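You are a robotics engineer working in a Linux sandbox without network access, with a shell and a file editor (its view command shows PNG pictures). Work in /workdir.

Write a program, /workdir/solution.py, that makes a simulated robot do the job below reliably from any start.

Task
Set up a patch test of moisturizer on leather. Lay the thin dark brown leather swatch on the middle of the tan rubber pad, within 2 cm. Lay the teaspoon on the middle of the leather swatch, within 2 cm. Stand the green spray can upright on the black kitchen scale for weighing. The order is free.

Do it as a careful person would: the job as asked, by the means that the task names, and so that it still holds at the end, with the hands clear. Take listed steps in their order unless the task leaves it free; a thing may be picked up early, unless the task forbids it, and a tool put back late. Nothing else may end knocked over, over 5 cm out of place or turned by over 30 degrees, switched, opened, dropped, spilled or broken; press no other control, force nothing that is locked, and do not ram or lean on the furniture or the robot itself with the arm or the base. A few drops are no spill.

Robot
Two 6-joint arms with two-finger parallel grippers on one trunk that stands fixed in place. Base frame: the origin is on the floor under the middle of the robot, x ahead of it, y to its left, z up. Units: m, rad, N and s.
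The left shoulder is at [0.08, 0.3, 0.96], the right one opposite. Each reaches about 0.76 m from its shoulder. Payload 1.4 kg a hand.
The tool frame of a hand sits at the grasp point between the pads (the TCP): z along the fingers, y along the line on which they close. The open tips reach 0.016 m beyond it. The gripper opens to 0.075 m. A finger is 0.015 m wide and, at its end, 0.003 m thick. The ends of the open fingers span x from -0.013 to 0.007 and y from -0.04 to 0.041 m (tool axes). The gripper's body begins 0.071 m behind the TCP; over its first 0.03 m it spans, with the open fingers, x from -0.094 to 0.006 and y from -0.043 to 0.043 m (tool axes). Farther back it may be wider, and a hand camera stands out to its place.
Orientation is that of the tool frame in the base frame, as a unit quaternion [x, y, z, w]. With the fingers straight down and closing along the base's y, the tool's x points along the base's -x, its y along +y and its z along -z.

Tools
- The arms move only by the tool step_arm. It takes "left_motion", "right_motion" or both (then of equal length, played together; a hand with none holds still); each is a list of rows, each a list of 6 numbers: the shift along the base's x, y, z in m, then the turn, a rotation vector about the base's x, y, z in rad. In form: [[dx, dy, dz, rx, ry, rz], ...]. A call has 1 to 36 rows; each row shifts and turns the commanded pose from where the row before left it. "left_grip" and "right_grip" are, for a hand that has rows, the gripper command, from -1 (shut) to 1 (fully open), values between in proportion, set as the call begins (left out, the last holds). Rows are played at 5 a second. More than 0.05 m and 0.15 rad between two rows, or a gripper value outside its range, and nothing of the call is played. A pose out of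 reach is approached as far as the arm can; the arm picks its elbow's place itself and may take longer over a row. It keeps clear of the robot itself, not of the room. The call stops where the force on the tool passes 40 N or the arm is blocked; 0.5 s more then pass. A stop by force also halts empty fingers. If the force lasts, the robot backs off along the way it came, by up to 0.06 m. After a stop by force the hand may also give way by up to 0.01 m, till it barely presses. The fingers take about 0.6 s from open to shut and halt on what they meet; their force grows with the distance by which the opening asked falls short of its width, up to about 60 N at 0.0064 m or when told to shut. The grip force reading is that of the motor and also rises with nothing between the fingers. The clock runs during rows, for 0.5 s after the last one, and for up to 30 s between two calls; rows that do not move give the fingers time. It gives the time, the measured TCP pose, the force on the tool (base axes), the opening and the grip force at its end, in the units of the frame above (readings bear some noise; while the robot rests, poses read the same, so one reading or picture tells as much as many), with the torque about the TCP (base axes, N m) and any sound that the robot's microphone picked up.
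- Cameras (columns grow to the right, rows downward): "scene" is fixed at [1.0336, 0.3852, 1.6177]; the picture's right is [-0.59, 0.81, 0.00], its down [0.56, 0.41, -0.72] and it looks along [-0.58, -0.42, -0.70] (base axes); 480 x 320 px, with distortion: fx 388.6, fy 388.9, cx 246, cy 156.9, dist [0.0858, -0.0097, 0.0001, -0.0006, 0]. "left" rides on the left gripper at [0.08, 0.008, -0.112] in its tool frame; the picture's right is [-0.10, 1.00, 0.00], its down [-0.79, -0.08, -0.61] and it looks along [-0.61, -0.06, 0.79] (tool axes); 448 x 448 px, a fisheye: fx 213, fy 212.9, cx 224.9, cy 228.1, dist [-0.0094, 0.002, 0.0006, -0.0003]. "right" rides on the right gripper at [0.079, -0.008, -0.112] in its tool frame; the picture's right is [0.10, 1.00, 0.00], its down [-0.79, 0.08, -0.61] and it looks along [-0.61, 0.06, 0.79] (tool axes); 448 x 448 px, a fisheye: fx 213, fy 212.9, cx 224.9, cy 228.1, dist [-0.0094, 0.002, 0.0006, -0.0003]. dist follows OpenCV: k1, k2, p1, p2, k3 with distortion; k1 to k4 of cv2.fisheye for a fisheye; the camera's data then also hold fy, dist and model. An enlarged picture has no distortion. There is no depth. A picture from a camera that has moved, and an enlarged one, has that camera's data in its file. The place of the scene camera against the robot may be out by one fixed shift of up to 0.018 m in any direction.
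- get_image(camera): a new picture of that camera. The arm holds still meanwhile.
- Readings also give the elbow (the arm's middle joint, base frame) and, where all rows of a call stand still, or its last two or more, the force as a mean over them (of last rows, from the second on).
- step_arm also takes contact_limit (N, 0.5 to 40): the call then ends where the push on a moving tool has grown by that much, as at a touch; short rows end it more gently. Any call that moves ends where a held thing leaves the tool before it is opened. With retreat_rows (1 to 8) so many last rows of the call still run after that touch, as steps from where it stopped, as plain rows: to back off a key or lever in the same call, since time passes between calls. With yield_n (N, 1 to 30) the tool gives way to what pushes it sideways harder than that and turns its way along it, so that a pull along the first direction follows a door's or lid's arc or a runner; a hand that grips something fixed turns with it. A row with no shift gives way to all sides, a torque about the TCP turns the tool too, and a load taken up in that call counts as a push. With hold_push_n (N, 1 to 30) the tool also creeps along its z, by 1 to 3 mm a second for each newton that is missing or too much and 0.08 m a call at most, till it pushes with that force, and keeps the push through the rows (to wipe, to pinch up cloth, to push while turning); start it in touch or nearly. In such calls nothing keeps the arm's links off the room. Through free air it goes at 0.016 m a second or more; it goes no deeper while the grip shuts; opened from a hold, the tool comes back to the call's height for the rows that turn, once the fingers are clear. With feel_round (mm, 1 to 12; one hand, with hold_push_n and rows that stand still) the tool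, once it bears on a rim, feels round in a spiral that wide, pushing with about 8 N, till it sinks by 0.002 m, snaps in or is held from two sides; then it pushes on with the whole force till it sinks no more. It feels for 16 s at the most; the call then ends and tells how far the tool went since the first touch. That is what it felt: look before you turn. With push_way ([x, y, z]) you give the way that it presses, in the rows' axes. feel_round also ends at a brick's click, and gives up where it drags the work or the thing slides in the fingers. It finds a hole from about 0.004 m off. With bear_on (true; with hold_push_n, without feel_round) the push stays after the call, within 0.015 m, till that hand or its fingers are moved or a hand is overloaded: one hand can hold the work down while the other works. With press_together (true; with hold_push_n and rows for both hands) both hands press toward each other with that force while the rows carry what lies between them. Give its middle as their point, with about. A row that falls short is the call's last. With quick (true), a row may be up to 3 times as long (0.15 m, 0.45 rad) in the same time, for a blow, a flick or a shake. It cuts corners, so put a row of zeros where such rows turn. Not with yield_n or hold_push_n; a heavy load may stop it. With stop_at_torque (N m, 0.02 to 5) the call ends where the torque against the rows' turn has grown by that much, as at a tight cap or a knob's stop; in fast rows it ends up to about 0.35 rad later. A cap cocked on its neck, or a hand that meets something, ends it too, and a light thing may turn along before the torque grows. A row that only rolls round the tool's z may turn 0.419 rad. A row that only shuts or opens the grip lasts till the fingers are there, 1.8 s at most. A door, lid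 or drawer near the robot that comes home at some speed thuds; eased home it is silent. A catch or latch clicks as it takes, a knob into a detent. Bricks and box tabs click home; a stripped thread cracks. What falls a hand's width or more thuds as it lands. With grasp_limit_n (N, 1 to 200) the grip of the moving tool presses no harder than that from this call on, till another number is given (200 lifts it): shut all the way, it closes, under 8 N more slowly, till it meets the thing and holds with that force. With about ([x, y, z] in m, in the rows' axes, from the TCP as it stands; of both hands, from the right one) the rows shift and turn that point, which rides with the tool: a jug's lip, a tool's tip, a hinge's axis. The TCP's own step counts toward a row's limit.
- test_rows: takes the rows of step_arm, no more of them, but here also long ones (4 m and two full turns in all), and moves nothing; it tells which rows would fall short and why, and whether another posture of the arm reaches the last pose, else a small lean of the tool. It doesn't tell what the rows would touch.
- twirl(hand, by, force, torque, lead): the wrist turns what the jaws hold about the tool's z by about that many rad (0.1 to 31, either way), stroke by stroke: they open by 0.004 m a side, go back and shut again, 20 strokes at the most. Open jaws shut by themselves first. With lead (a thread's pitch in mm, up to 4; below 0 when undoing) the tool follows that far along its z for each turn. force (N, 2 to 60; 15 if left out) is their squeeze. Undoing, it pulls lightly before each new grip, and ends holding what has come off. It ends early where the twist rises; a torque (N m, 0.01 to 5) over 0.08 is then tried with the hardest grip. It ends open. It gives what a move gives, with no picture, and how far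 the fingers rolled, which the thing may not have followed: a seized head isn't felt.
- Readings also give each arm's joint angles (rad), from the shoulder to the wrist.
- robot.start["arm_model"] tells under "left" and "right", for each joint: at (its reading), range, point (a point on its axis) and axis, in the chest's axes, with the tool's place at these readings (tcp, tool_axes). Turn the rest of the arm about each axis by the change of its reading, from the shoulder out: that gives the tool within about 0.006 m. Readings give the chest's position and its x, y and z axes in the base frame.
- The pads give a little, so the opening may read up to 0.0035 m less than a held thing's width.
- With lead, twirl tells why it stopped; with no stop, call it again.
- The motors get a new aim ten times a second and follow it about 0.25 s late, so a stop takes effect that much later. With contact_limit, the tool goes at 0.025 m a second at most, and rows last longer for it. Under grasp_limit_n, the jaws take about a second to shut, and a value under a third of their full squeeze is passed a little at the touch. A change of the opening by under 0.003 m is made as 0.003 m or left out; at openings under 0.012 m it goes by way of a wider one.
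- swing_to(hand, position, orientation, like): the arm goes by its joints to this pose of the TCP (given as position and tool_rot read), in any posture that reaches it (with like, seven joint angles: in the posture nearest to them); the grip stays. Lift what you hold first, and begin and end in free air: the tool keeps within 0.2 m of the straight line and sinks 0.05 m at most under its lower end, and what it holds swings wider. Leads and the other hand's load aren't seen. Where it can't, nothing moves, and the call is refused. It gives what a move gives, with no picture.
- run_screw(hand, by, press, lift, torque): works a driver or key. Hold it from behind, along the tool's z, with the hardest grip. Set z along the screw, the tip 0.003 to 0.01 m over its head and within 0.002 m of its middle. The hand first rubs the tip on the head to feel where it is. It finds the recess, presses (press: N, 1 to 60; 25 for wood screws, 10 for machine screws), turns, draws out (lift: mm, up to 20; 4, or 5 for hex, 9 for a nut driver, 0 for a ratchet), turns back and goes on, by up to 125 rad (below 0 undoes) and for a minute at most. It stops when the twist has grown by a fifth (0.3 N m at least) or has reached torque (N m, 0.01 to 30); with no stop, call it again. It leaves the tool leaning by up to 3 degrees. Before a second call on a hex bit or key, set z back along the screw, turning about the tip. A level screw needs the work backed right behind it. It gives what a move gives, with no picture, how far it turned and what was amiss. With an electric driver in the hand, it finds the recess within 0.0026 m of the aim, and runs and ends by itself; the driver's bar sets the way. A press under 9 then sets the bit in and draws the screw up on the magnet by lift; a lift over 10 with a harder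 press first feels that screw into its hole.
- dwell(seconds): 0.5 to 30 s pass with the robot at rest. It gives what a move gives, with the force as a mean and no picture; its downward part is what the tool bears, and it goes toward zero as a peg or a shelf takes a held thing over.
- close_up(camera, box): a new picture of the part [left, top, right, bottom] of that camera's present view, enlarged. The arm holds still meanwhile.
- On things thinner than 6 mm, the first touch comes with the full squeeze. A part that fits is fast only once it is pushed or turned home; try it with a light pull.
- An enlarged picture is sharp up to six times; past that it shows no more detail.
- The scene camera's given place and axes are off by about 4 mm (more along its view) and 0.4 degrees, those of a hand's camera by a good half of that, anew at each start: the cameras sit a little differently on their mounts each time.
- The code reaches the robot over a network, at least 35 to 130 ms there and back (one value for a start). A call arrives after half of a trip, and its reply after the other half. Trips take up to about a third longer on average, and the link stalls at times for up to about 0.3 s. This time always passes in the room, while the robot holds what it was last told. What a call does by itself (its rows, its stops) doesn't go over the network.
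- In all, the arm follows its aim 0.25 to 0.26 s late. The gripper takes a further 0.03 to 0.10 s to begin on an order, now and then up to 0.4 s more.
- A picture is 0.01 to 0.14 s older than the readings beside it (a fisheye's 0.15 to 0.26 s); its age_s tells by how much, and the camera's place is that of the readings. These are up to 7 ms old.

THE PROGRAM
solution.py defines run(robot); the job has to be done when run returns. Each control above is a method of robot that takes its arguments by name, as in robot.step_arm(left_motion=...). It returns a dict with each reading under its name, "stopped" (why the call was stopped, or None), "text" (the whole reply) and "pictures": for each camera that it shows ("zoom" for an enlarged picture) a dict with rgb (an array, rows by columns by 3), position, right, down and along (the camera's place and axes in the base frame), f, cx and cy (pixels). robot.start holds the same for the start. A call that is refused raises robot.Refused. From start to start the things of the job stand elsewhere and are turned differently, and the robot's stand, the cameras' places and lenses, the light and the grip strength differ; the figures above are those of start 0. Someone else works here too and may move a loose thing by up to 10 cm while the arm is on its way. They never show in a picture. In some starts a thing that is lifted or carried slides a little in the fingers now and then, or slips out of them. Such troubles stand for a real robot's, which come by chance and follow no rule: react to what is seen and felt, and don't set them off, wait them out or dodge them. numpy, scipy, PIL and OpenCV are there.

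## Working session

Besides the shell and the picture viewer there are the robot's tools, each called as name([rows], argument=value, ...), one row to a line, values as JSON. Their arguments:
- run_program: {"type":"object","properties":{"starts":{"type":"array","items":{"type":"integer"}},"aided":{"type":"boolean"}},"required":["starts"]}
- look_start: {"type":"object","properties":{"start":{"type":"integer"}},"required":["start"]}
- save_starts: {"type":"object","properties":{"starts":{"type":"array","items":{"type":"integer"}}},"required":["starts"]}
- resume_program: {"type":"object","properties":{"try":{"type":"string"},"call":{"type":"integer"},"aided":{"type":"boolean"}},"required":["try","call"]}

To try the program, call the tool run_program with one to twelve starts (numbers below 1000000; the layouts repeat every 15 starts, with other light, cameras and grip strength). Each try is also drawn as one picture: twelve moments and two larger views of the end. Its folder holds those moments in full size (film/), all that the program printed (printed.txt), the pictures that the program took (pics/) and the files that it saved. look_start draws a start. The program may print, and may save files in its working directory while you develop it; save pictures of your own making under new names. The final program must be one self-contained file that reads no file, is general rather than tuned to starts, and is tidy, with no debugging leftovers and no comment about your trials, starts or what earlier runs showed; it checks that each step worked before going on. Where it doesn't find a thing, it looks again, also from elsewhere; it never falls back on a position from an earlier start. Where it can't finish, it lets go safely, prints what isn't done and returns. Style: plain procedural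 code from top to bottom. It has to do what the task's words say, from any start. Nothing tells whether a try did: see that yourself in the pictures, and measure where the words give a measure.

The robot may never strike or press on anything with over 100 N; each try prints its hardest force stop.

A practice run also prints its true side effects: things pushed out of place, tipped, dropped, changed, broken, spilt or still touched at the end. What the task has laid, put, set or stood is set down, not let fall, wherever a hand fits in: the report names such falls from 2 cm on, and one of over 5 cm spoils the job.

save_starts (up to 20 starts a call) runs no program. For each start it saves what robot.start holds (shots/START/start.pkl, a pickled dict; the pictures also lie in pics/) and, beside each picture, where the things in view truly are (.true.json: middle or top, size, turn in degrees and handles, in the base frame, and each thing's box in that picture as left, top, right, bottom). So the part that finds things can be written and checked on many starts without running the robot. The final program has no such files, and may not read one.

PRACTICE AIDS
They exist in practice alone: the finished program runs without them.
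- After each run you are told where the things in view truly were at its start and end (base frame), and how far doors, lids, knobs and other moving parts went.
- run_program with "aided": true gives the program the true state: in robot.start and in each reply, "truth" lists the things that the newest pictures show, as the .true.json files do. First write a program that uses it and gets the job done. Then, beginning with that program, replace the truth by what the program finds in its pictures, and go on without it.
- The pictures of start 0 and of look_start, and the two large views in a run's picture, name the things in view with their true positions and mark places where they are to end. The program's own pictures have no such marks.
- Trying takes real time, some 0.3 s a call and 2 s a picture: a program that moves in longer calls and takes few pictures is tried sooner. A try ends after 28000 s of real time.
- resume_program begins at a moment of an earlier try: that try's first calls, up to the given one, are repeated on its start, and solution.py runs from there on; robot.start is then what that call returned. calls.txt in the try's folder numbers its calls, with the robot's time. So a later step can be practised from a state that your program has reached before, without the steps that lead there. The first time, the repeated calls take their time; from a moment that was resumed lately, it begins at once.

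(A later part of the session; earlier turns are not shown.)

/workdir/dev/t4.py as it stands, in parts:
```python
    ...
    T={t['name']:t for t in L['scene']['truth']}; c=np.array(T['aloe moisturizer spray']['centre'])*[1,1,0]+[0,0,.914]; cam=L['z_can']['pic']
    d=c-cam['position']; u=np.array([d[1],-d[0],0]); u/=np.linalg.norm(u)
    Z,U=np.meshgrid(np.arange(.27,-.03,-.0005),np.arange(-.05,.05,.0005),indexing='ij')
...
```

View /workdir/dev/m.png

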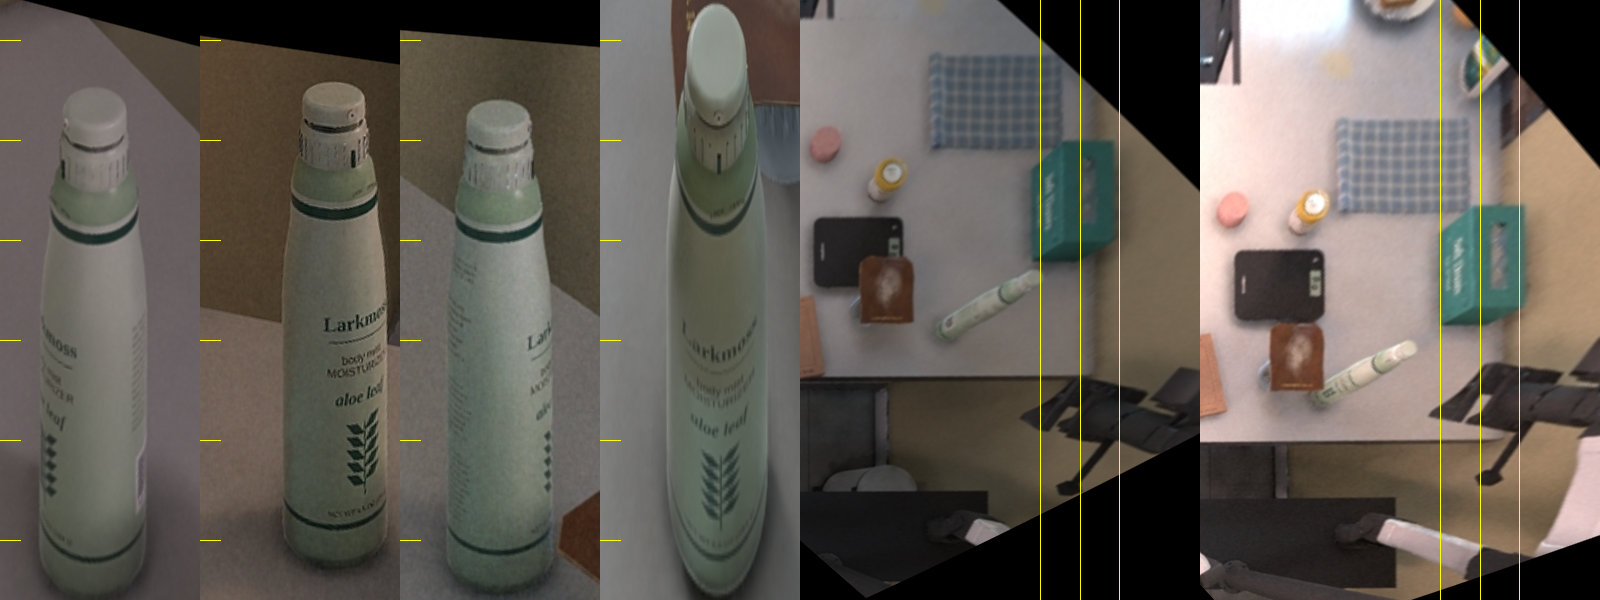

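```bash
cd /workdir; mkdir -p parts; cat > parts/10_head.py <<'E'
"""Patch test: leather swatch onto the pad, spray can onto the scale, teaspoon onto the swatch.

The scene camera finds the things by colour and outline. The hand camera measures each one again
from close by, in the frame of the arm's own readings, before it is gripped or laid on.
A pose is a pair (position, rotation matrix). Lengths are in m, angles in rad.
"""
import itertools

import cv2
import numpy as np
from scipy.optimize import least_squares
from scipy.spatial import ConvexHull
from scipy.spatial.transform import Rotation

DEG = np.pi / 180
UP = np.array([0.0, 0.0, 1.0])

# Heights of the surfaces that things rest on.
TABLE = 0.914
PAD_TOP = TABLE + 0.012
SCALE_TOP = TABLE + 0.018
POT_TOP = TABLE + 0.095


# ---------------------------------------------------------------- geometry

def turn(vector):
    return Rotation.from_rotvec(vector).as_matrix()


def turn_between(a, b):
    return Rotation.from_matrix(b @ a.T).as_rotvec()


def heading(vector):
    return np.arctan2(vector[1], vector[0])


def level(angle):
    return np.array([np.cos(angle), np.sin(angle), 0.0])


def apart(a, b):
    """Distance between two points as seen from above."""
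    return float(np.hypot(a[0] - b[0], a[1] - b[1]))


def at_height(point, z):
    return np.array([point[0], point[1], z])


def slab(length, width, corner, layers):
    """Points on a box with rounded corners; layers are (height, inset)."""
    points = []
    for (z, inset), k, a in itertools.product(layers, range(4), (0, 30, 60, 90)):
        middle = np.sign(level((90 * k + 45) * DEG)) * [length / 2 - corner, width / 2 - corner, 0]
        points.append(middle + (corner - inset) * level((90 * k + a) * DEG) + z * UP)
    return np.array(points)


def spoon_rim():
    """The rim of the teaspoon, in order round it; its bowl is at +x."""
    side = [(-0.069, 0.0035, 0.002), (-0.064, 0.0046, 0.002), (-0.046, 0.0042, 0.002), (-0.026, 0.0035, 0.005),
            (-0.002, 0.0027, 0.010), (0.017, 0.0022, 0.013), (0.023, 0.003, 0.012)]
    side += [(0.0465 - 0.0235 * np.cos(a), 0.0145 * np.sin(a), 0.010) for a in np.arange(25, 180, 15) * DEG]
    return np.vstack([side, (np.array(side) * [1, -1, 1])[::-1]])


# Each thing's points, about the middle of its underside.
SHAPE = {
    "pad": slab(0.15, 0.2, 0.006, [(0.002, 0), (0.009, 0), (0.012, 0.003)]),
    "scale": slab(0.17, 0.22, 0.02, [(0.004, 0.002), (0.016, 0), (0.018, 0.001)]),
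    "swatch": np.array([(x, s * y, z) for x, y in [(-0.074, 0.0595), (0.059, 0.060), (0.074, 0.045)]
                        for s in (1, -1) for z in (0, 0.002)]),
    "can": np.array([r * level(a) + z * UP for a in np.arange(0, 360, 15) * DEG for z, r in
                     [(0.001, 0.024), (0.006, 0.026), (0.125, 0.026), (0.145, 0.0245), (0.17, 0.0215),
                      (0.204, 0.0165), (0.221, 0.0145)]]),
    "spoon": spoon_rim(),
}

# Tones against the table top, and their spread: log brightness, log red/green, log green/blue.
TONE = {
    "pad": ((-0.44, 0.26, 0.19), (0.35, 0.07, 0.07)),
    "swatch": ((-1.05, 0.35, 0.29), (0.30, 0.11, 0.12)),
    "can": ((-0.15, -0.07, 0.09), (0.45, 0.045, 0.06)),
    "scale": ((-1.40, 0.03, 0.03), (0.50, 0.08, 0.16)),
}

E
cat > parts/20_vision.py <<'E'

# ---------------------------------------------------------------- pictures

def project(view, points):
    """Pixels (column, row) at which a picture shows points of the base frame."""
    d = (np.asarray(points, float) - view["position"]) @ np.array([view["right"], view["down"], view["along"]]).T
    side = np.maximum(np.hypot(d[..., 0], d[..., 1]), 1e-9)
    if view.get("model") == "fisheye":
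        r = np.arctan2(side, d[..., 2])
    else:
        r = np.minimum(side / np.maximum(d[..., 2], 1e-6), 20.0 if view.get("model") is None else 2.0)
    k = view.get("dist", (0, 0))
    r = r * (1 + k[0] * r ** 2 + k[1] * r ** 4) / side
    return np.stack([view["cx"] + view["f"] * r * d[..., 0],
                     view["cy"] + view.get("fy", view["f"]) * r * d[..., 1]], -1)


def in_picture(view, pixels):
    rows, columns = view["rgb"].shape[:2]
    inside = (pixels > 2).all(-1) & (pixels < [columns - 3, rows - 3]).all(-1)
    if view.get("model") == "fisheye":
        inside &= np.hypot(pixels[..., 0] - view["cx"], pixels[..., 1] - view["cy"]) < 1.03 * view["f"]
    return inside


def sample(image, pixels):
    return cv2.remap(image, pixels.astype(np.float32), None, cv2.INTER_LINEAR, borderMode=cv2.BORDER_REPLICATE)


def grid(z, step):
    """Points that cover the work area at one height."""
    x, y = np.meshgrid(np.arange(0.15, 1.05, step), np.arange(-0.7, 0.7, step), indexing="ij")
    return np.dstack([x, y, np.full_like(x, z)])


def develop(picture, white=None):
    """A picture with its tones, measured against the table top's (white)."""
    light = np.log(cv2.GaussianBlur(picture["rgb"].astype(np.float32), (0, 0), 0.8) + 6)
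    tone = np.dstack([light[..., 1], light[..., 0] - light[..., 1], light[..., 1] - light[..., 2]])
    if white is None:
        pixels = project(picture, grid(TABLE, 0.005)[56:140, 50:230])
        pixels = np.unique((pixels[in_picture(picture, pixels)] // 2 * 2).astype(int), axis=0)
        seen = tone[pixels[:, 1], pixels[:, 0]] if len(pixels) > 200 else tone.reshape(-1, 3)
        seen = seen[seen[:, 0] >= np.percentile(seen[:, 0], 40)]
        white = np.median(seen[seen[:, 1] <= np.percentile(seen[:, 1], 20) + 0.12], axis=0)
    return dict(picture, white=white, tone=tone - white)


def likeness(view, kind):
    """For each pixel, from 0 to 1, how much it looks like a part of that thing."""
    if kind == "spoon":
        grey = view["rgb"][..., 1]
        ground = cv2.medianBlur(np.ascontiguousarray(grey), 15).astype(np.float32)
        return 1 - np.exp(-(np.log((grey + np.float32(6)) / (ground + 6)) / 0.2) ** 2)
    mean, spread = np.float32(TONE[kind])
    return np.exp(-0.5 * (((view["tone"] - mean) / spread) ** 2).sum(-1))


def outline(view, kind, pose, count=120):
    """Points along a thing's outline in a picture (in its own frame), and the outward directions there."""
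    points = SHAPE[kind]
    rays = points @ pose[1].T + pose[0] - view["position"]
    rays /= np.linalg.norm(rays, axis=1, keepdims=True)
    order = np.arange(len(points))
    if kind != "spoon":
        frame = np.linalg.svd(rays.mean(0)[None])[2]
        flat = rays @ frame[1:].T / np.maximum(np.abs(rays @ frame[0]), 0.05)[:, None]
        order = ConvexHull(flat, qhull_options="QJ").vertices
    order = np.append(order, order[0])
    way = np.append(0, np.cumsum(np.linalg.norm(np.diff(rays[order], axis=0), axis=1)))
    stops = np.linspace(0, way[-1], count, endpoint=False)
    rim = np.stack([np.interp(stops, way, points[order, k]) for k in range(3)], 1)
    pixels = project(view, rim @ pose[1].T + pose[0])
    tangent = np.roll(pixels, -1, 0) - np.roll(pixels, 1, 0)
    outward = tangent[:, ::-1] * [1, -1] / (np.linalg.norm(tangent, axis=1, keepdims=True) + 1e-9)
    return rim, outward * np.sign(np.sum(outward * (pixels - pixels.mean(0))))


def edge_strength(view, kind, like, pixels, outward, span):
    """From 0 to 1: how well the picture shows that thing's border at these pixels."""
    step = sample(view["tone"], pixels - span * outward) - sample(view["tone"], pixels + span * outward)
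    step = np.linalg.norm(step * np.float32([1, 3, 3]), axis=-1)
    if kind == "spoon":
        beyond = sample(view["tone"], pixels + (span + 2) * outward) - sample(view["tone"], pixels + (3 * span + 2) * outward)
        weight = 1 / (1 + np.abs(beyond[..., 0]) / 0.25)
    else:
        inner, outer = (sample(like, pixels + s * (span + 1.5) * outward) for s in (-1, 1))
        weight = (0.15 + 0.85 * np.sqrt(inner)) * (1 - 0.6 * outer)
    return step / (step + 0.15) * weight * in_picture(view, pixels)


def fit(view, kind, guess, spread):
    """Lay a thing's outline on a picture. spread: how far its position and turn may be from the guess.

    Gives the pose and the share of the outline that lies on clear edges.
    """
    spread, like = np.maximum(spread, 1e-5), likeness(view, kind)
    rim, outward = outline(view, kind, guess, 80)
    trials = np.random.default_rng(0).normal(size=(5000, 6)) * spread
    points = np.einsum("nij,kj->nki", turn(trials[:, 3:]), rim @ guess[1].T) + (guess[0] + trials[:, :3])[:, None]
    scores = edge_strength(view, kind, like, project(view, points), outward, 2.5).mean(1)
    best = (guess, 0.0)
    for x in trials[np.argsort(-scores)[:3]]:
        for reach in (10, 7, 4, 3, 2):
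            pose = (guess[0] + x[:3], turn(x[3:]) @ guess[1])
            rim, outward = outline(view, kind, pose)
            pixels = project(view, rim @ pose[1].T + pose[0])
            steps = np.linspace(-1, 1, 41) * (min(reach, 4) if kind == "spoon" else reach)
            strength = edge_strength(view, kind, like, pixels[:, None] + steps[:, None] * outward[:, None],
                                     outward[:, None], 1.0)
            peak = strength.max(1)
            top = np.maximum(strength - 0.85 * peak[:, None], 0) * (np.abs(steps - steps[strength.argmax(1), None]) < 2)
            edges = pixels + ((top @ steps) / (top.sum(1) + 1e-9))[:, None] * outward

            def misfit(x):
                shown = project(view, rim @ (turn(x[3:]) @ guess[1]).T + guess[0] + x[:3])
                return np.append(np.sum((shown - edges) * outward, 1) * np.minimum(peak / 0.3, 1), x / spread)

            found = least_squares(misfit, x, x_scale=spread, loss="cauchy", f_scale=1 + reach / 6, max_nfev=12)
            x = found.x
        shown = in_picture(view, pixels)
        share = np.sum(np.minimum(peak / 0.3, 1) ** 2 * (np.abs(found.fun[:-6]) < 1.2)) / max(shown.sum(), 0.75 * len(shown))
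        if share > best[1]:
            best = ((guess[0] + x[:3], turn(x[3:]) @ guess[1]), float(share))
    return best


def candidates(view, kind, z, count=3):
    """The likeliest poses of a thing that rests at height z, from a whole picture."""
    step, like = 0.0025 if kind == "spoon" else 0.005, likeness(view, kind)
    heights = np.arange(0.02, 0.19, 0.02) if kind == "can" else [SHAPE[kind][:, 2].max() * 0.7]
    plan = 0
    for height in heights:
        pixels = project(view, grid(z + height, step))
        plan = plan + sample(like, pixels) * in_picture(view, pixels) / np.float32(len(heights))
    yaws = {"can": [0], "spoon": range(0, 360, 6), "swatch": range(0, 180, 10)}.get(kind, range(0, 180, 10))
    size, maps = int((np.linalg.norm(SHAPE[kind][:, :2], axis=1).max() + 0.04) / step), []
    for yaw in yaws:
        corners = np.round((SHAPE[kind] @ turn(yaw * DEG * UP).T)[:, 1::-1] / step * 16 + size * 16).astype(np.int32)
        body = np.zeros((2 * size + 1,) * 2, np.uint8)
        cv2.fillPoly(body, [corners if kind == "spoon" else cv2.convexHull(corners)], 1, shift=4)
        away = cv2.distanceTransform(1 - body, cv2.DIST_L2, 3) * step
        ring = (away > 0.006) & (away < 0.025)
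        maps.append(cv2.filter2D(plan, -1, np.float32(body / body.sum() - ring / ring.sum())))
    best, which, places, poses = np.max(maps, 0), np.argmax(maps, 0), grid(z, step), []
    for _ in range(count):
        i = np.unravel_index(best.argmax(), best.shape)
        poses.append((float(best[i]), (places[i], turn(yaws[which[i]] * DEG * UP))))
        best[np.linalg.norm(places - places[i], axis=-1) < 0.06] = -1
    return poses

E
cat > dev/t5.py <<'E'
import glob
for f in ('parts/10_head.py','parts/20_vision.py'): exec(open(f).read())
import pickle,json,time
NAME={'pad':'silicone swatch pad','swatch':'dry leather swatch','can':'aloe moisturizer spray','scale':'kitchen scale pan','spoon':'teaspoon'}
def truth(T,k):
    t=T[NAME[k]]
    if k=='scale': return np.array(t['top'])+[0,-.018,-.018],turn(t['yaw']*DEG*UP)
    return at_height(t['centre'],t['foot_top_z'][0]),turn((t['yaw']+(90 if k=='swatch' else 0))*DEG*UP)
if __name__=='__main__':
  res={k:[] for k in NAME}
  for i in range(55):
    v=develop(pickle.load(open(f'shots/{i}/start.pkl','rb'))['pictures']['scene'])
    T={t['name']:t for t in json.load(open(f'shots/{i}/pics/000_scene.true.json'))['things']}
    for k in NAME:
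        p=truth(T,k); C=candidates(v,k,p[0][2]); d=[apart(c[1][0],p[0]) for c in C]
        j=int(np.argmin(d)); oth=max(c[0] for n,c in enumerate(C) if n!=j)
        res[k].append((C[j][0],oth,d[j]))
        if j or d[j]>0.035: print(i,k,[round(c[0],2) for c in C],np.round(d,3))
  for k,r in res.items(): print(k,np.percentile(r,[0,10,50,90,100],axis=0).T.round(3).tolist())
E
time python3 dev/t5.py
```

```text
0 can [0.29, 0.26, 0.22] [0.032 0.031 0.097]
1 can [0.33, 0.28, 0.24] [0.068 0.004 0.151]
2 can [0.3, 0.25, 0.25] [0.057 0.132 0.004]
3 spoon [0.78, 0.61, 0.57] [0.825 0.119 0.62 ]
4 can [0.28, 0.25, 0.22] [0.078 0.017 0.138]
5 can [0.35, 0.3, 0.29] [0.037 0.033 0.095]
6 can [0.27, 0.24, 0.21] [0.04  0.024 0.099]
7 can [0.23, 0.21, 0.15] [0.088 0.166 0.244]
7 spoon [0.67, 0.65, 0.63] [0.238 0.014 0.673]
8 can [0.33, 0.3, 0.27] [0.083 0.022 0.145]
9 can [0.34, 0.32, 0.3] [0.077 0.018 0.048]
10 can [0.3, 0.28, 0.26] [0.034 0.032 0.09 ]
10 spoon [0.64, 0.56, 0.54] [0.725 0.721 0.782]
11 scale [0.36, 0.34, 0.32] [0.724 0.774 0.011]
11 spoon [0.75, 0.66, 0.63] [0.323 0.216 0.479]
12 can [0.27, 0.22, 0.19] [0.08  0.001 0.144]
13 pad [0.21, 0.16, 0.14] [0.037 0.097 0.086]
13 can [0.09, 0.06, 0.06] [0.611 0.009 0.676]
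13 spoon [0.6, 0.55, 0.54] [0.613 1.157 0.577]
14 can [0.31, 0.27, 0.26] [0.066 0.015 0.062]
15 can [0.32, 0.29, 0.25] [0.076 0.015 0.054]
16 can [0.29, 0.25, 0.24] [0.055 0.024 0.116]
17 can [0.37, 0.33, 0.32] [0.05  0.113 0.017]
18 can [0.31, 0.28, 0.25] [0.09  0.009 0.151]
19 can [0.35, 0.32, 0.27] [0.101 0.032 0.031]
20 can [0.33, 0.29, 0.22] [0.057 0.018 0.119]
21 can [0.3, 0.29, 0.24] [0.103 0.043 0.164]
22 can [0.26, 0.21, 0.21] [0.072 0.021 0.131]
22 spoon [0.61, 0.57, 0.57] [0.659 0.601 0.688]
23 can [0.34, 0.31, 0.28] [0.091 0.014 0.155]
25 can [0.23, 0.22, 0.22] [0.089 0.018 0.063]
25 spoon [0.61, 0.54, 0.52] [0.751 0.74  0.811]
26 can [0.26, 0.2, 0.2] [0.063 0.127 0.006]
26 spoon [0.66, 0.65, 0.62] [0.821 0.932 0.011]
27 can [0.28, 0.26, 0.24] [0.112 0.028 0.064]
28 can [0.28, 0.2, 0.17] [0.041 0.023 0.104]
29 can [0.26, 0.2, 0.19] [0.075 0.138 0.015]
30 can [0.29, 0.28, 0.23] [0.068 0.005 0.058]
31 can [0.35, 0.32, 0.28] [0.068 0.005 0.063]
31 spoon [0.66, 0.66, 0.55] [0.788 0.005 0.847]
33 can [0.34, 0.29, 0.27] [0.08  0.027 0.144]
34 can [0.3, 0.23, 0.22] [0.059 0.008 0.121]
34 spoon [0.65, 0.63, 0.58] [0.786 0.007 0.757]
35 can [0.25, 0.2, 0.19] [0.093 0.179 0.019]
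36 can [0.22, 0.21, 0.16] [0.043 0.021 0.105]
37 can [0.3, 0.25, 0.24] [0.068 0.013 0.156]
37 spoon [0.71, 0.69, 0.56] [0.65  0.017 0.816]
38 can [0.37, 0.35, 0.31] [0.061 0.005 0.07 ]
38 spoon [0.71, 0.71, 0.62] [0.792 0.024 0.965]
39 spoon [0.71, 0.68, 0.65] [0.577 0.967 0.018]
40 scale [0.29, 0.28, 0.26] [0.598 0.443 0.513]
40 spoon [0.65, 0.64, 0.55] [0.445 0.243 0.369]
41 can [0.27, 0.21, 0.21] [0.057 0.12  0.01 ]
42 can [0.34, 0.29, 0.27] [0.042 0.019 0.102]
43 can [0.37, 0.33, 0.22] [0.608 0.018 0.079]
45 can [0.21, 0.14, 0.11] [0.04  0.033 0.099]
46 can [0.28, 0.26, 0.23] [0.06  0.012 0.063]
46 spoon [0.69, 0.61, 0.58] [0.774 0.017 0.95 ]
47 spoon [0.75, 0.64, 0.63] [0.417 0.165 0.366]
48 can [0.32, 0.31, 0.25] [0.075 0.021 0.061]
49 can [0.21, 0.14, 0.1] [0.039 0.028 0.083]
49 spoon [0.69, 0.68, 0.66] [0.591 0.332 0.148]
50 can [0.32, 0.31, 0.28] [0.052 0.023 0.082]
51 can [0.36, 0.35, 0.31] [0.083 0.017 0.054]
52 can [0.33, 0.27, 0.26] [0.108 0.184 0.034]
52 spoon [0.69, 0.68, 0.56] [0.685 0.012 0.821]
pad [[0.207, 0.625, 0.813, 0.858, 0.886], [0.157, 0.362, 0.42, 0.449, 0.455], [0.003, 0.009, 0.015, 0.022, 0.037]]
swatch [[0.066, 0.393, 0.506, 0.551, 0.593], [0.039, 0.189, 0.227, 0.249, 0.27], [0.0, 0.006, 0.016, 0.022, 0.029]]
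can [[0.057, 0.196, 0.271, 0.326, 0.354], [0.083, 0.211, 0.295, 0.348, 0.372], [0.001, 0.006, 0.019, 0.032, 0.088]]
scale [[0.284, 0.538, 0.687, 0.768, 0.821], [0.281, 0.353, 0.415, 0.442, 0.463], [0.001, 0.006, 0.015, 0.022, 0.443]]
spoon [[0.539, 0.613, 0.683, 0.74, 0.763], [0.505, 0.537, 0.628, 0.701, 0.783], [0.004, 0.006, 0.016, 0.196, 0.74]]
real	0m36.362s
user	0m34.219s
sys	0m2.143s
```

```bash
cd /workdir; python3 - <<'E'
s=open('parts/20_vision.py').read()
i=s.index('def candidates')
s=s[:i]+'''def from_above(view, image, places):
    pixels = project(view, places)
    return sample(image, pixels) * in_picture(view, pixels)


def footprint_scores(view, kind, places, step):
    """For each place and a number of yaws: how well a flat thing and the ground round it match the picture."""
    like = likeness(view, kind)
    if kind == "spoon":
        ground = np.max([likeness(view, k) for k in ("table", "pad", "swatch")], 0) * (1 - like)
    else:
        ground = likeness(view, "table") if kind == "scale" else 1 - like
    like, ground = (from_above(view, image, places + 0.7 * SHAPE[kind][:, 2].max() * UP) for image in (like, ground))
    parts = [SHAPE[kind][SHAPE[kind][:, 0] * s > 0.02 * s] for s in (1, -1)] if kind == "spoon" else [SHAPE[kind]]
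    yaws = np.arange(0, 360, 5) * DEG if kind == "spoon" else np.arange(0, 180, 10) * DEG
    size, scores = int((np.linalg.norm(SHAPE[kind][:, :2], axis=1).max() + 0.03) / step), []
    for yaw in yaws:
        bodies = np.zeros((len(parts), 2 * size + 1, 2 * size + 1), np.uint8)
        for body, part in zip(bodies, parts):
            corners = ((part @ turn(yaw * UP).T)[:, 1::-1] / step + size) * 16
            cv2.fillConvexPoly(body, cv2.convexHull(corners.astype(np.int32)), 1, shift=4)
        away = cv2.distanceTransform(1 - bodies.max(0), cv2.DIST_L2, 3) * step
        ring = (away > 0.006) & (away < 0.025)
        filled = [cv2.filter2D(like, -1, np.float32(body / body.sum())) for body in bodies]
        scores.append(np.prod(filled, 0) * cv2.filter2D(ground, -1, np.float32(ring / ring.sum())) ** 2)
    return np.array(scores), yaws


def column_scores(view, places):
    """For each place: how well an upright can there matches the picture."""
    like = likeness(view, "can")
    across = np.cross(places - view["position"], UP)
    across /= np.linalg.norm(across, axis=-1, keepdims=True) + 1e-9
    inside, left, right = (np.mean([from_above(view, like, places + z * UP + side * across)
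                                    for z in np.arange(-0.01, 0.19, 0.02)], 0) for side in (0, 0.038, -0.038))
    return (inside - (left + right) / 2)[None], [0.0]


def candidates(view, kind, z, count=3):
    """The likeliest poses of a thing that rests at height z, with their scores, from a whole picture."""
    step = 0.0025 if kind == "spoon" else 0.005
    places = grid(z, step)
    scores, yaws = column_scores(view, places) if kind == "can" else footprint_scores(view, kind, places, step)
    best, found = scores.max(0), []
    for _ in range(count):
        i, j = np.unravel_index(best.argmax(), best.shape)
        found.append((float(best[i, j]), (places[i, j], turn(yaws[scores[:, i, j].argmax()] * UP))))
        best[np.linalg.norm(places - places[i, j], axis=-1) < 0.07] = -1
    return found

'''
open('parts/20_vision.py','w').write(s)
s=open('parts/10_head.py').read()
s=s.replace('''TONE = {
''','''TONE = {
    "table": ((-0.10, 0.0, 0.0), (0.45, 0.07, 0.07)),
''')
open('parts/10_head.py','w').write(s)
E
time python3 dev/t5.py
```

```text
0 can [0.63, 0.51, 0.45] [0.065 0.017 0.141]
1 can [0.68, 0.57, 0.52] [0.108 0.025 0.198]
2 can [0.62, 0.54, 0.5] [0.096 0.168 0.025]
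3 spoon [0.17, 0.16, 0.15] [0.521 0.016 0.586]
4 can [0.58, 0.5, 0.43] [0.107 0.043 0.178]
5 can [0.71, 0.59, 0.5] [0.073 0.019 0.143]
6 can [0.57, 0.46, 0.44] [0.057 0.017 0.131]
7 can [0.51, 0.43, 0.43] [0.123 0.196 0.052]
7 spoon [0.4, 0.28, 0.11] [0.238 0.014 0.395]
8 can [0.66, 0.61, 0.57] [0.124 0.039 0.218]
9 can [0.75, 0.67, 0.57] [0.113 0.042 0.198]
10 can [0.56, 0.55, 0.44] [0.103 0.024 0.064]
10 spoon [0.18, 0.13, 0.12] [0.394 0.019 0.481]
11 can [0.52, 0.24, 0.23] [0.036 0.042 0.126]
11 spoon [0.32, 0.29, 0.23] [0.25  0.32  0.224]
12 can [0.57, 0.51, 0.43] [0.091 0.013 0.166]
13 pad [0.2, 0.16, 0.15] [0.037 0.111 1.004]
13 can [0.15, 0.14, 0.14] [0.618 0.059 0.694]
13 scale [0.13, 0.12, 0.12] [0.337 0.431 0.484]
14 can [0.62, 0.57, 0.47] [0.099 0.025 0.18 ]
15 can [0.69, 0.6, 0.51] [0.116 0.03  0.195]
16 can [0.66, 0.52, 0.48] [0.077 0.024 0.163]
17 can [0.72, 0.67, 0.58] [0.078 0.149 0.008]
18 can [0.64, 0.62, 0.5] [0.135 0.04  0.225]
19 can [0.7, 0.65, 0.54] [0.133 0.054 0.213]
20 can [0.68, 0.58, 0.48] [0.068 0.011 0.146]
21 can [0.67, 0.57, 0.56] [0.103 0.189 0.033]
22 can [0.55, 0.49, 0.47] [0.121 0.038 0.191]
22 spoon [0.25, 0.2, 0.17] [0.13  0.591 0.019]
23 can [0.72, 0.67, 0.58] [0.133 0.046 0.226]
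24 can [0.63, 0.61, 0.53] [0.072 0.014 0.158]
25 can [0.51, 0.45, 0.38] [0.123 0.044 0.047]
25 spoon [0.18, 0.14, 0.14] [0.408 0.354 0.02 ]
26 can [0.54, 0.44, 0.44] [0.094 0.021 0.17 ]
27 can [0.61, 0.54, 0.49] [0.153 0.021 0.066]
28 can [0.56, 0.39, 0.38] [0.045 0.125 0.034]
29 can [0.55, 0.45, 0.43] [0.085 0.156 0.021]
30 can [0.65, 0.61, 0.51] [0.105 0.027 0.184]
31 can [0.69, 0.61, 0.53] [0.104 0.03  0.188]
33 can [0.73, 0.61, 0.55] [0.111 0.029 0.182]
34 can [0.65, 0.54, 0.42] [0.069 0.141 0.014]
35 can [0.52, 0.51, 0.42] [0.133 0.044 0.05 ]
37 can [0.57, 0.48, 0.45] [0.109 0.199 0.03 ]
38 can [0.78, 0.73, 0.63] [0.099 0.014 0.189]
40 scale [0.14, 0.14, 0.12] [0.513 0.411 0.566]
41 can [0.61, 0.53, 0.44] [0.12  0.046 0.193]
42 can [0.7, 0.5, 0.47] [0.073 0.007 0.151]
43 can [0.84, 0.65, 0.49] [0.61  0.053 0.023]
45 can [0.4, 0.32, 0.27] [0.041 0.066 0.056]
46 can [0.57, 0.48, 0.42] [0.095 0.013 0.651]
48 can [0.65, 0.58, 0.51] [0.114 0.037 0.203]
49 spoon [0.35, 0.31, 0.26] [0.593 0.332 0.251]
50 can [0.66, 0.6, 0.57] [0.052 0.031 0.126]
51 can [0.73, 0.66, 0.59] [0.121 0.044 0.213]
52 can [0.72, 0.56, 0.55] [0.141 0.224 0.069]
54 can [0.63, 0.61, 0.53] [0.09  0.025 0.055]
pad [[0.205, 0.615, 0.807, 0.851, 0.877], [0.16, 0.348, 0.378, 0.393, 0.397], [0.003, 0.007, 0.014, 0.022, 0.037]]
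swatch [[0.073, 0.391, 0.506, 0.551, 0.593], [0.051, 0.207, 0.248, 0.267, 0.284], [0.0, 0.006, 0.015, 0.022, 0.029]]
can [[0.141, 0.428, 0.546, 0.655, 0.731], [0.152, 0.398, 0.621, 0.722, 0.84], [0.007, 0.013, 0.027, 0.045, 0.069]]
scale [[0.13, 0.306, 0.542, 0.658, 0.73], [0.121, 0.215, 0.276, 0.325, 0.347], [0.001, 0.006, 0.016, 0.024, 0.411]]
spoon [[0.125, 0.204, 0.347, 0.459, 0.535], [0.077, 0.108, 0.145, 0.259, 0.402], [0.004, 0.007, 0.015, 0.022, 0.251]]
real	1m48.020s
user	1m45.362s
sys	0m2.646s
```

```bash
cd /workdir; cat > dev/t6.py <<'E'
import sys; sys.path.insert(0,'dev')
from t5 import *
rows=[]
for i,k in ((1,'can'),(13,'can'),(40,'scale'),(11,'spoon')):
    v=develop(pickle.load(open(f'shots/{i}/start.pkl','rb'))['pictures']['scene'])
    T={t['name']:t for t in json.load(open(f'shots/{i}/pics/000_scene.true.json'))['things']}
    a=v['rgb'][...,::-1].copy(); b=cv2.cvtColor((likeness(v,k)*255).astype(np.uint8),cv2.COLOR_GRAY2BGR)
    for n,(s,p) in enumerate(candidates(v,k,TABLE,2)):
        for u in project(v,outline(v,k,p,60)[0]@p[1].T+p[0]): cv2.circle(a,(int(u[0]),int(u[1])),0,(0,255*(n==0),255),-1)
    rows.append(np.vstack([a,b]))
cv2.imwrite('dev/m.png',cv2.resize(np.hstack(rows),None,fx=.85,fy=.85,interpolation=cv2.INTER_AREA))
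E
python3 dev/t6.py
```

```text
(no output)
```

View /workdir/dev/m.png

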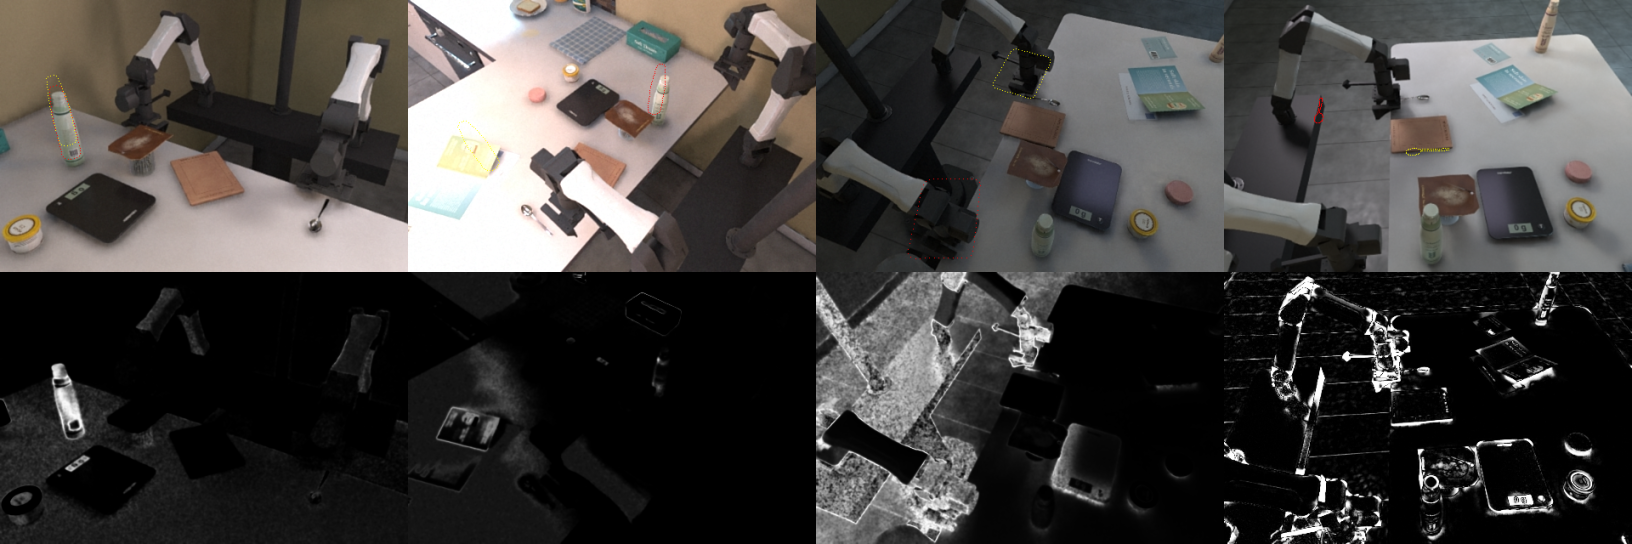

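```bash
cd /workdir; python3 - <<'E'
s=open('parts/20_vision.py').read()
s=s.replace('''        seen = tone[pixels[:, 1], pixels[:, 0]] if len(pixels) > 200 else tone.reshape(-1, 3)
''','''        pixels = pixels[picture["rgb"][pixels[:, 1], pixels[:, 0]].max(-1) < 245]
        seen = tone[pixels[:, 1], pixels[:, 0]] if len(pixels) > 200 else tone.reshape(-1, 3)
''')
s=s.replace('''    mean, spread = np.float32(TONE[kind])
    return np.exp(-0.5 * (((view["tone"] - mean) / spread) ** 2).sum(-1))
''','''    return np.max([np.exp(-0.5 * (((view["tone"] - mean) / spread) ** 2).sum(-1))
                   for mean, spread in np.float32(TONE[kind])], 0)
''')
s=s.replace('''        ground = np.max([likeness(view, k) for k in ("table", "pad", "swatch")], 0) * (1 - like)
''','''        grounds = ["table"] if places[0, 0, 2] == TABLE else ["pad", "swatch", "scale"]
        ground = np.max([likeness(view, k) for k in grounds], 0) * (1 - like)
''')
s=s.replace('''                                    for z in np.arange(-0.01, 0.19, 0.02)], 0) for side in (0, 0.038, -0.038))
    return (inside - (left + right) / 2)[None], [0.0]
''','''                                    for z in np.arange(-0.01, 0.235, 0.02)], 0) for side in (0, 0.038, -0.038))
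    beyond = np.mean([from_above(view, like, places + z * UP) for z in (-0.08, -0.06, 0.27, 0.29)], 0)
    return (inside - (left + right) / 2 - 0.3 * beyond)[None], [0.0]
''')
open('parts/20_vision.py','w').write(s)
s=open('parts/10_head.py').read()
i=s.index('# Tones against')
s=s[:i]+'''# Tones against the table top, each with its spread: log brightness, log red/green, log green/blue.
# A second tone is that of a glossy surface where it mirrors the light.
TONE = {
    "table": [((-0.10, 0.0, 0.0), (0.45, 0.07, 0.07))],
    "pad": [((-0.44, 0.26, 0.19), (0.35, 0.07, 0.07))],
    "swatch": [((-1.05, 0.35, 0.29), (0.30, 0.11, 0.12))],
    "can": [((-0.15, -0.07, 0.09), (0.45, 0.045, 0.06))],
    "scale": [((-1.40, 0.03, 0.03), (0.45, 0.08, 0.16)), ((-0.70, 0.02, -0.17), (0.25, 0.06, 0.07))],
}

'''
open('parts/10_head.py','w').write(s)
E
time python3 dev/t5.py
cat > dev/t7.py <<'E'
import sys; sys.path.insert(0,'dev')
from t5 import *
np.set_printoptions(precision=1,suppress=True,linewidth=150)
ims=[]
for s in (0,2,3,7,11,13):
    L={e['tag']:e for e in pickle.load(open(f'runs/004_start{s}/log.pkl','rb'))}
    T={t['name']:t for t in L['scene']['truth']}; w=develop(L['scene']['pic'])['white']
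    line=f'{s}: '
    for k,tag in [(k,'z_'+k) for k in NAME]+[('spoon','spoon_hi'),('spoon','spoon_lo'),('pad','pad_L')]:
        if tag not in L or (s==11 and tag.startswith('spoon')): continue
        hand=L[tag]['hand']; v=develop(L[tag]['pic'],None if hand else w); p=truth(T,k); t0=time.time()
        sp=[.015,.015,.006,.03,.03,.06] if hand else [.015,.015,0,0,0,.1]
        q,sh=fit(v,k,p,np.array(sp))
        line+=f"{tag} {(q[0]-p[0])*1e3} {np.degrees(turn_between(p[1],q[1]))[2]:.0f} q{sh:.2f} | "
        a=v['rgb'][...,::-1].copy()
        for u in project(v,outline(v,k,q,90)[0]@q[1].T+q[0]): cv2.circle(a,(int(round(u[0])),int(round(u[1]))),0,(0,255,0),-1)
        if tag in('z_can','z_spoon','spoon_lo'): ims.append(a[:320,80:400])
    print(line,round(time.time()-t0,2))
ims=ims[:15]
cv2.imwrite('dev/m.png',np.vstack([np.hstack(ims[i:i+5]) for i in (0,5,10)]))
E
python3 dev/t7.py
```

```text
2 can [0.48, 0.46, 0.42] [0.053 0.022 0.132]
7 can [0.38, 0.32, 0.31] [0.123 0.196 0.043]
8 can [0.55, 0.52, 0.44] [0.073 0.025 0.089]
9 can [0.6, 0.54, 0.53] [0.036 0.038 0.113]
10 spoon [0.12, 0.11, 0.1] [0.481 0.019 0.768]
11 can [0.36, 0.21, 0.17] [0.036 0.052 0.126]
11 spoon [0.29, 0.23, 0.15] [0.32  0.224 0.652]
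13 spoon [0.18, 0.11, 0.09] [0.615 0.619 0.579]
17 can [0.59, 0.51, 0.51] [0.046 0.026 0.117]
18 can [0.54, 0.49, 0.44] [0.04  0.054 0.129]
19 can [0.6, 0.5, 0.5] [0.054 0.021 0.133]
21 can [0.57, 0.5, 0.46] [0.063 0.144 0.017]
22 can [0.42, 0.39, 0.38] [0.121 0.038 0.071]
23 can [0.6, 0.56, 0.42] [0.087 0.027 0.18 ]
26 can [0.42, 0.4, 0.34] [0.094 0.021 0.17 ]
28 can [0.47, 0.32, 0.21] [0.038 0.048 0.108]
29 can [0.43, 0.37, 0.3] [0.058 0.019 0.132]
33 can [0.65, 0.51, 0.45] [0.048 0.034 0.121]
37 can [0.44, 0.42, 0.39] [0.081 0.111 0.156]
39 can [0.55, 0.49, 0.43] [0.037 0.064 0.108]
41 can [0.47, 0.47, 0.42] [0.12  0.046 0.03 ]
43 can [0.74, 0.56, 0.35] [0.61  0.033 0.042]
45 can [0.27, 0.26, 0.17] [0.037 0.057 0.134]
48 can [0.54, 0.5, 0.44] [0.037 0.039 0.119]
49 spoon [0.35, 0.31, 0.26] [0.593 0.332 0.251]
50 can [0.54, 0.51, 0.46] [0.047 0.042 0.115]
51 can [0.6, 0.55, 0.54] [0.037 0.039 0.121]
52 can [0.52, 0.46, 0.44] [0.141 0.058 0.021]
54 can [0.56, 0.53, 0.45] [0.047 0.038 0.12 ]
pad [[0.324, 0.615, 0.811, 0.851, 0.877], [0.248, 0.348, 0.378, 0.393, 0.397], [0.003, 0.007, 0.014, 0.022, 0.033]]
swatch [[0.073, 0.399, 0.506, 0.551, 0.593], [0.051, 0.207, 0.249, 0.267, 0.284], [0.0, 0.007, 0.015, 0.022, 0.029]]
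can [[0.272, 0.376, 0.501, 0.567, 0.642], [0.148, 0.276, 0.453, 0.569, 0.737], [0.007, 0.014, 0.024, 0.038, 0.081]]
scale [[0.186, 0.317, 0.536, 0.65, 0.717], [0.129, 0.204, 0.266, 0.319, 0.34], [0.001, 0.006, 0.015, 0.024, 0.033]]
spoon [[0.094, 0.191, 0.347, 0.459, 0.535], [0.049, 0.08, 0.111, 0.174, 0.346], [0.004, 0.007, 0.015, 0.022, 0.579]]
0: z_pad [ 3.8  3.  -0. ] 0 q0.93 | z_swatch [ 5.2  4.3 -0. ] 0 q0.69 | z_can [6.1 3.6 0. ] -11 q0.75 | z_scale [ 3.1  2.9 -0. ] 0 q0.56 | z_spoon [ 3.4  4.  -0. ] 1 q0.56 | spoon_hi [ 49.6  -6.5 -12.1] -2 q0.77 | spoon_lo [18.6 -2.4  4.5] -1 q0.85 | pad_L [ 11.1 -11.    5.5] -2 q1.00 |  0.11
2: z_pad [ 5.7  8.  -0. ] 0 q0.43 | z_swatch [ 7.6  9.  -0. ] -1 q0.56 | z_can [ 9.9 11.5  0. ] 1 q0.75 | z_scale [ 9.3 13.3  0. ] 0 q0.82 | z_spoon [ 5.8  8.4 -0. ] 1 q0.78 | spoon_hi [ 4.9  1.1 -8.9] -1 q0.76 | spoon_lo [-3.1  1.8 -2.1] -0 q0.88 | pad_L [-1.3  1.5 -2.5] -1 q1.00 |  0.12
3: z_pad [ 8.8 12.4 -0. ] 0 q0.53 | z_swatch [ 8.3 12.6 -0. ] -1 q0.51 | z_can [ 9.1 14.3  0. ] -4 q0.85 | z_scale [ 7.4 11.3 -0. ] 1 q0.57 | z_spoon [ 6.3 11.7 -0. ] 0 q0.42 | spoon_hi [ 48.8  -0.7 -24.6] 1 q0.86 | spoon_lo [11.7 -1.8 -3.2] 1 q0.86 | pad_L [ 7.3 -4.8 -1. ] 1 q1.00 |  0.11
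7: z_pad [-11.8  15.7  -0. ] -0 q0.98 | z_swatch [-11.5  14.8  -0. ] -0 q0.76 | z_can [-8.8 15.1  0. ] -3 q0.82 | z_scale [-6.3 13.9  0. ] -1 q0.55 | z_spoon [-10.2  15.5  -0. ] -0 q0.63 | spoon_hi [ 11.6 -11.  -11.3] -4 q0.88 | spoon_lo [ 5.4 -4.8 -3. ] -3 q0.88 |  0.12
11: z_pad [ 7.2 18.3 -0. ] 0 q0.52 | z_swatch [ 8.  12.6 -0. ] 0 q0.41 | z_can [ 9.  12.8  0. ] 9 q0.84 | z_scale [ 8.5 16.1 -0. ] -1 q0.44 | z_spoon [ 6.5 11.6 -0. ] -0 q0.63 | pad_L [ 5.9 -4.8 -8.5] -1 q1.00 |  0.11
13: z_pad [-4.7 -6.4 -0. ] 0 q0.62 | z_swatch [-3.2 -6.4 -0. ] 0 q0.47 | z_can [-2.2 -6.1  0. ] -2 q0.81 | z_scale [-5.9 -5.9 -0. ] -1 q0.61 | z_spoon [ -6.7 -17.6  -0. ] 12 q0.46 | spoon_hi [ 19.3  -7.  -23.3] -0 q0.75 | spoon_lo [ 12.6  -5.3 -14.6] -0 q0.88 | pad_L [-1.4 -0.9 -8.2] -1 q1.00 |  0.12
real	1m40.092s
user	1m37.771s
sys	0m2.519s
```

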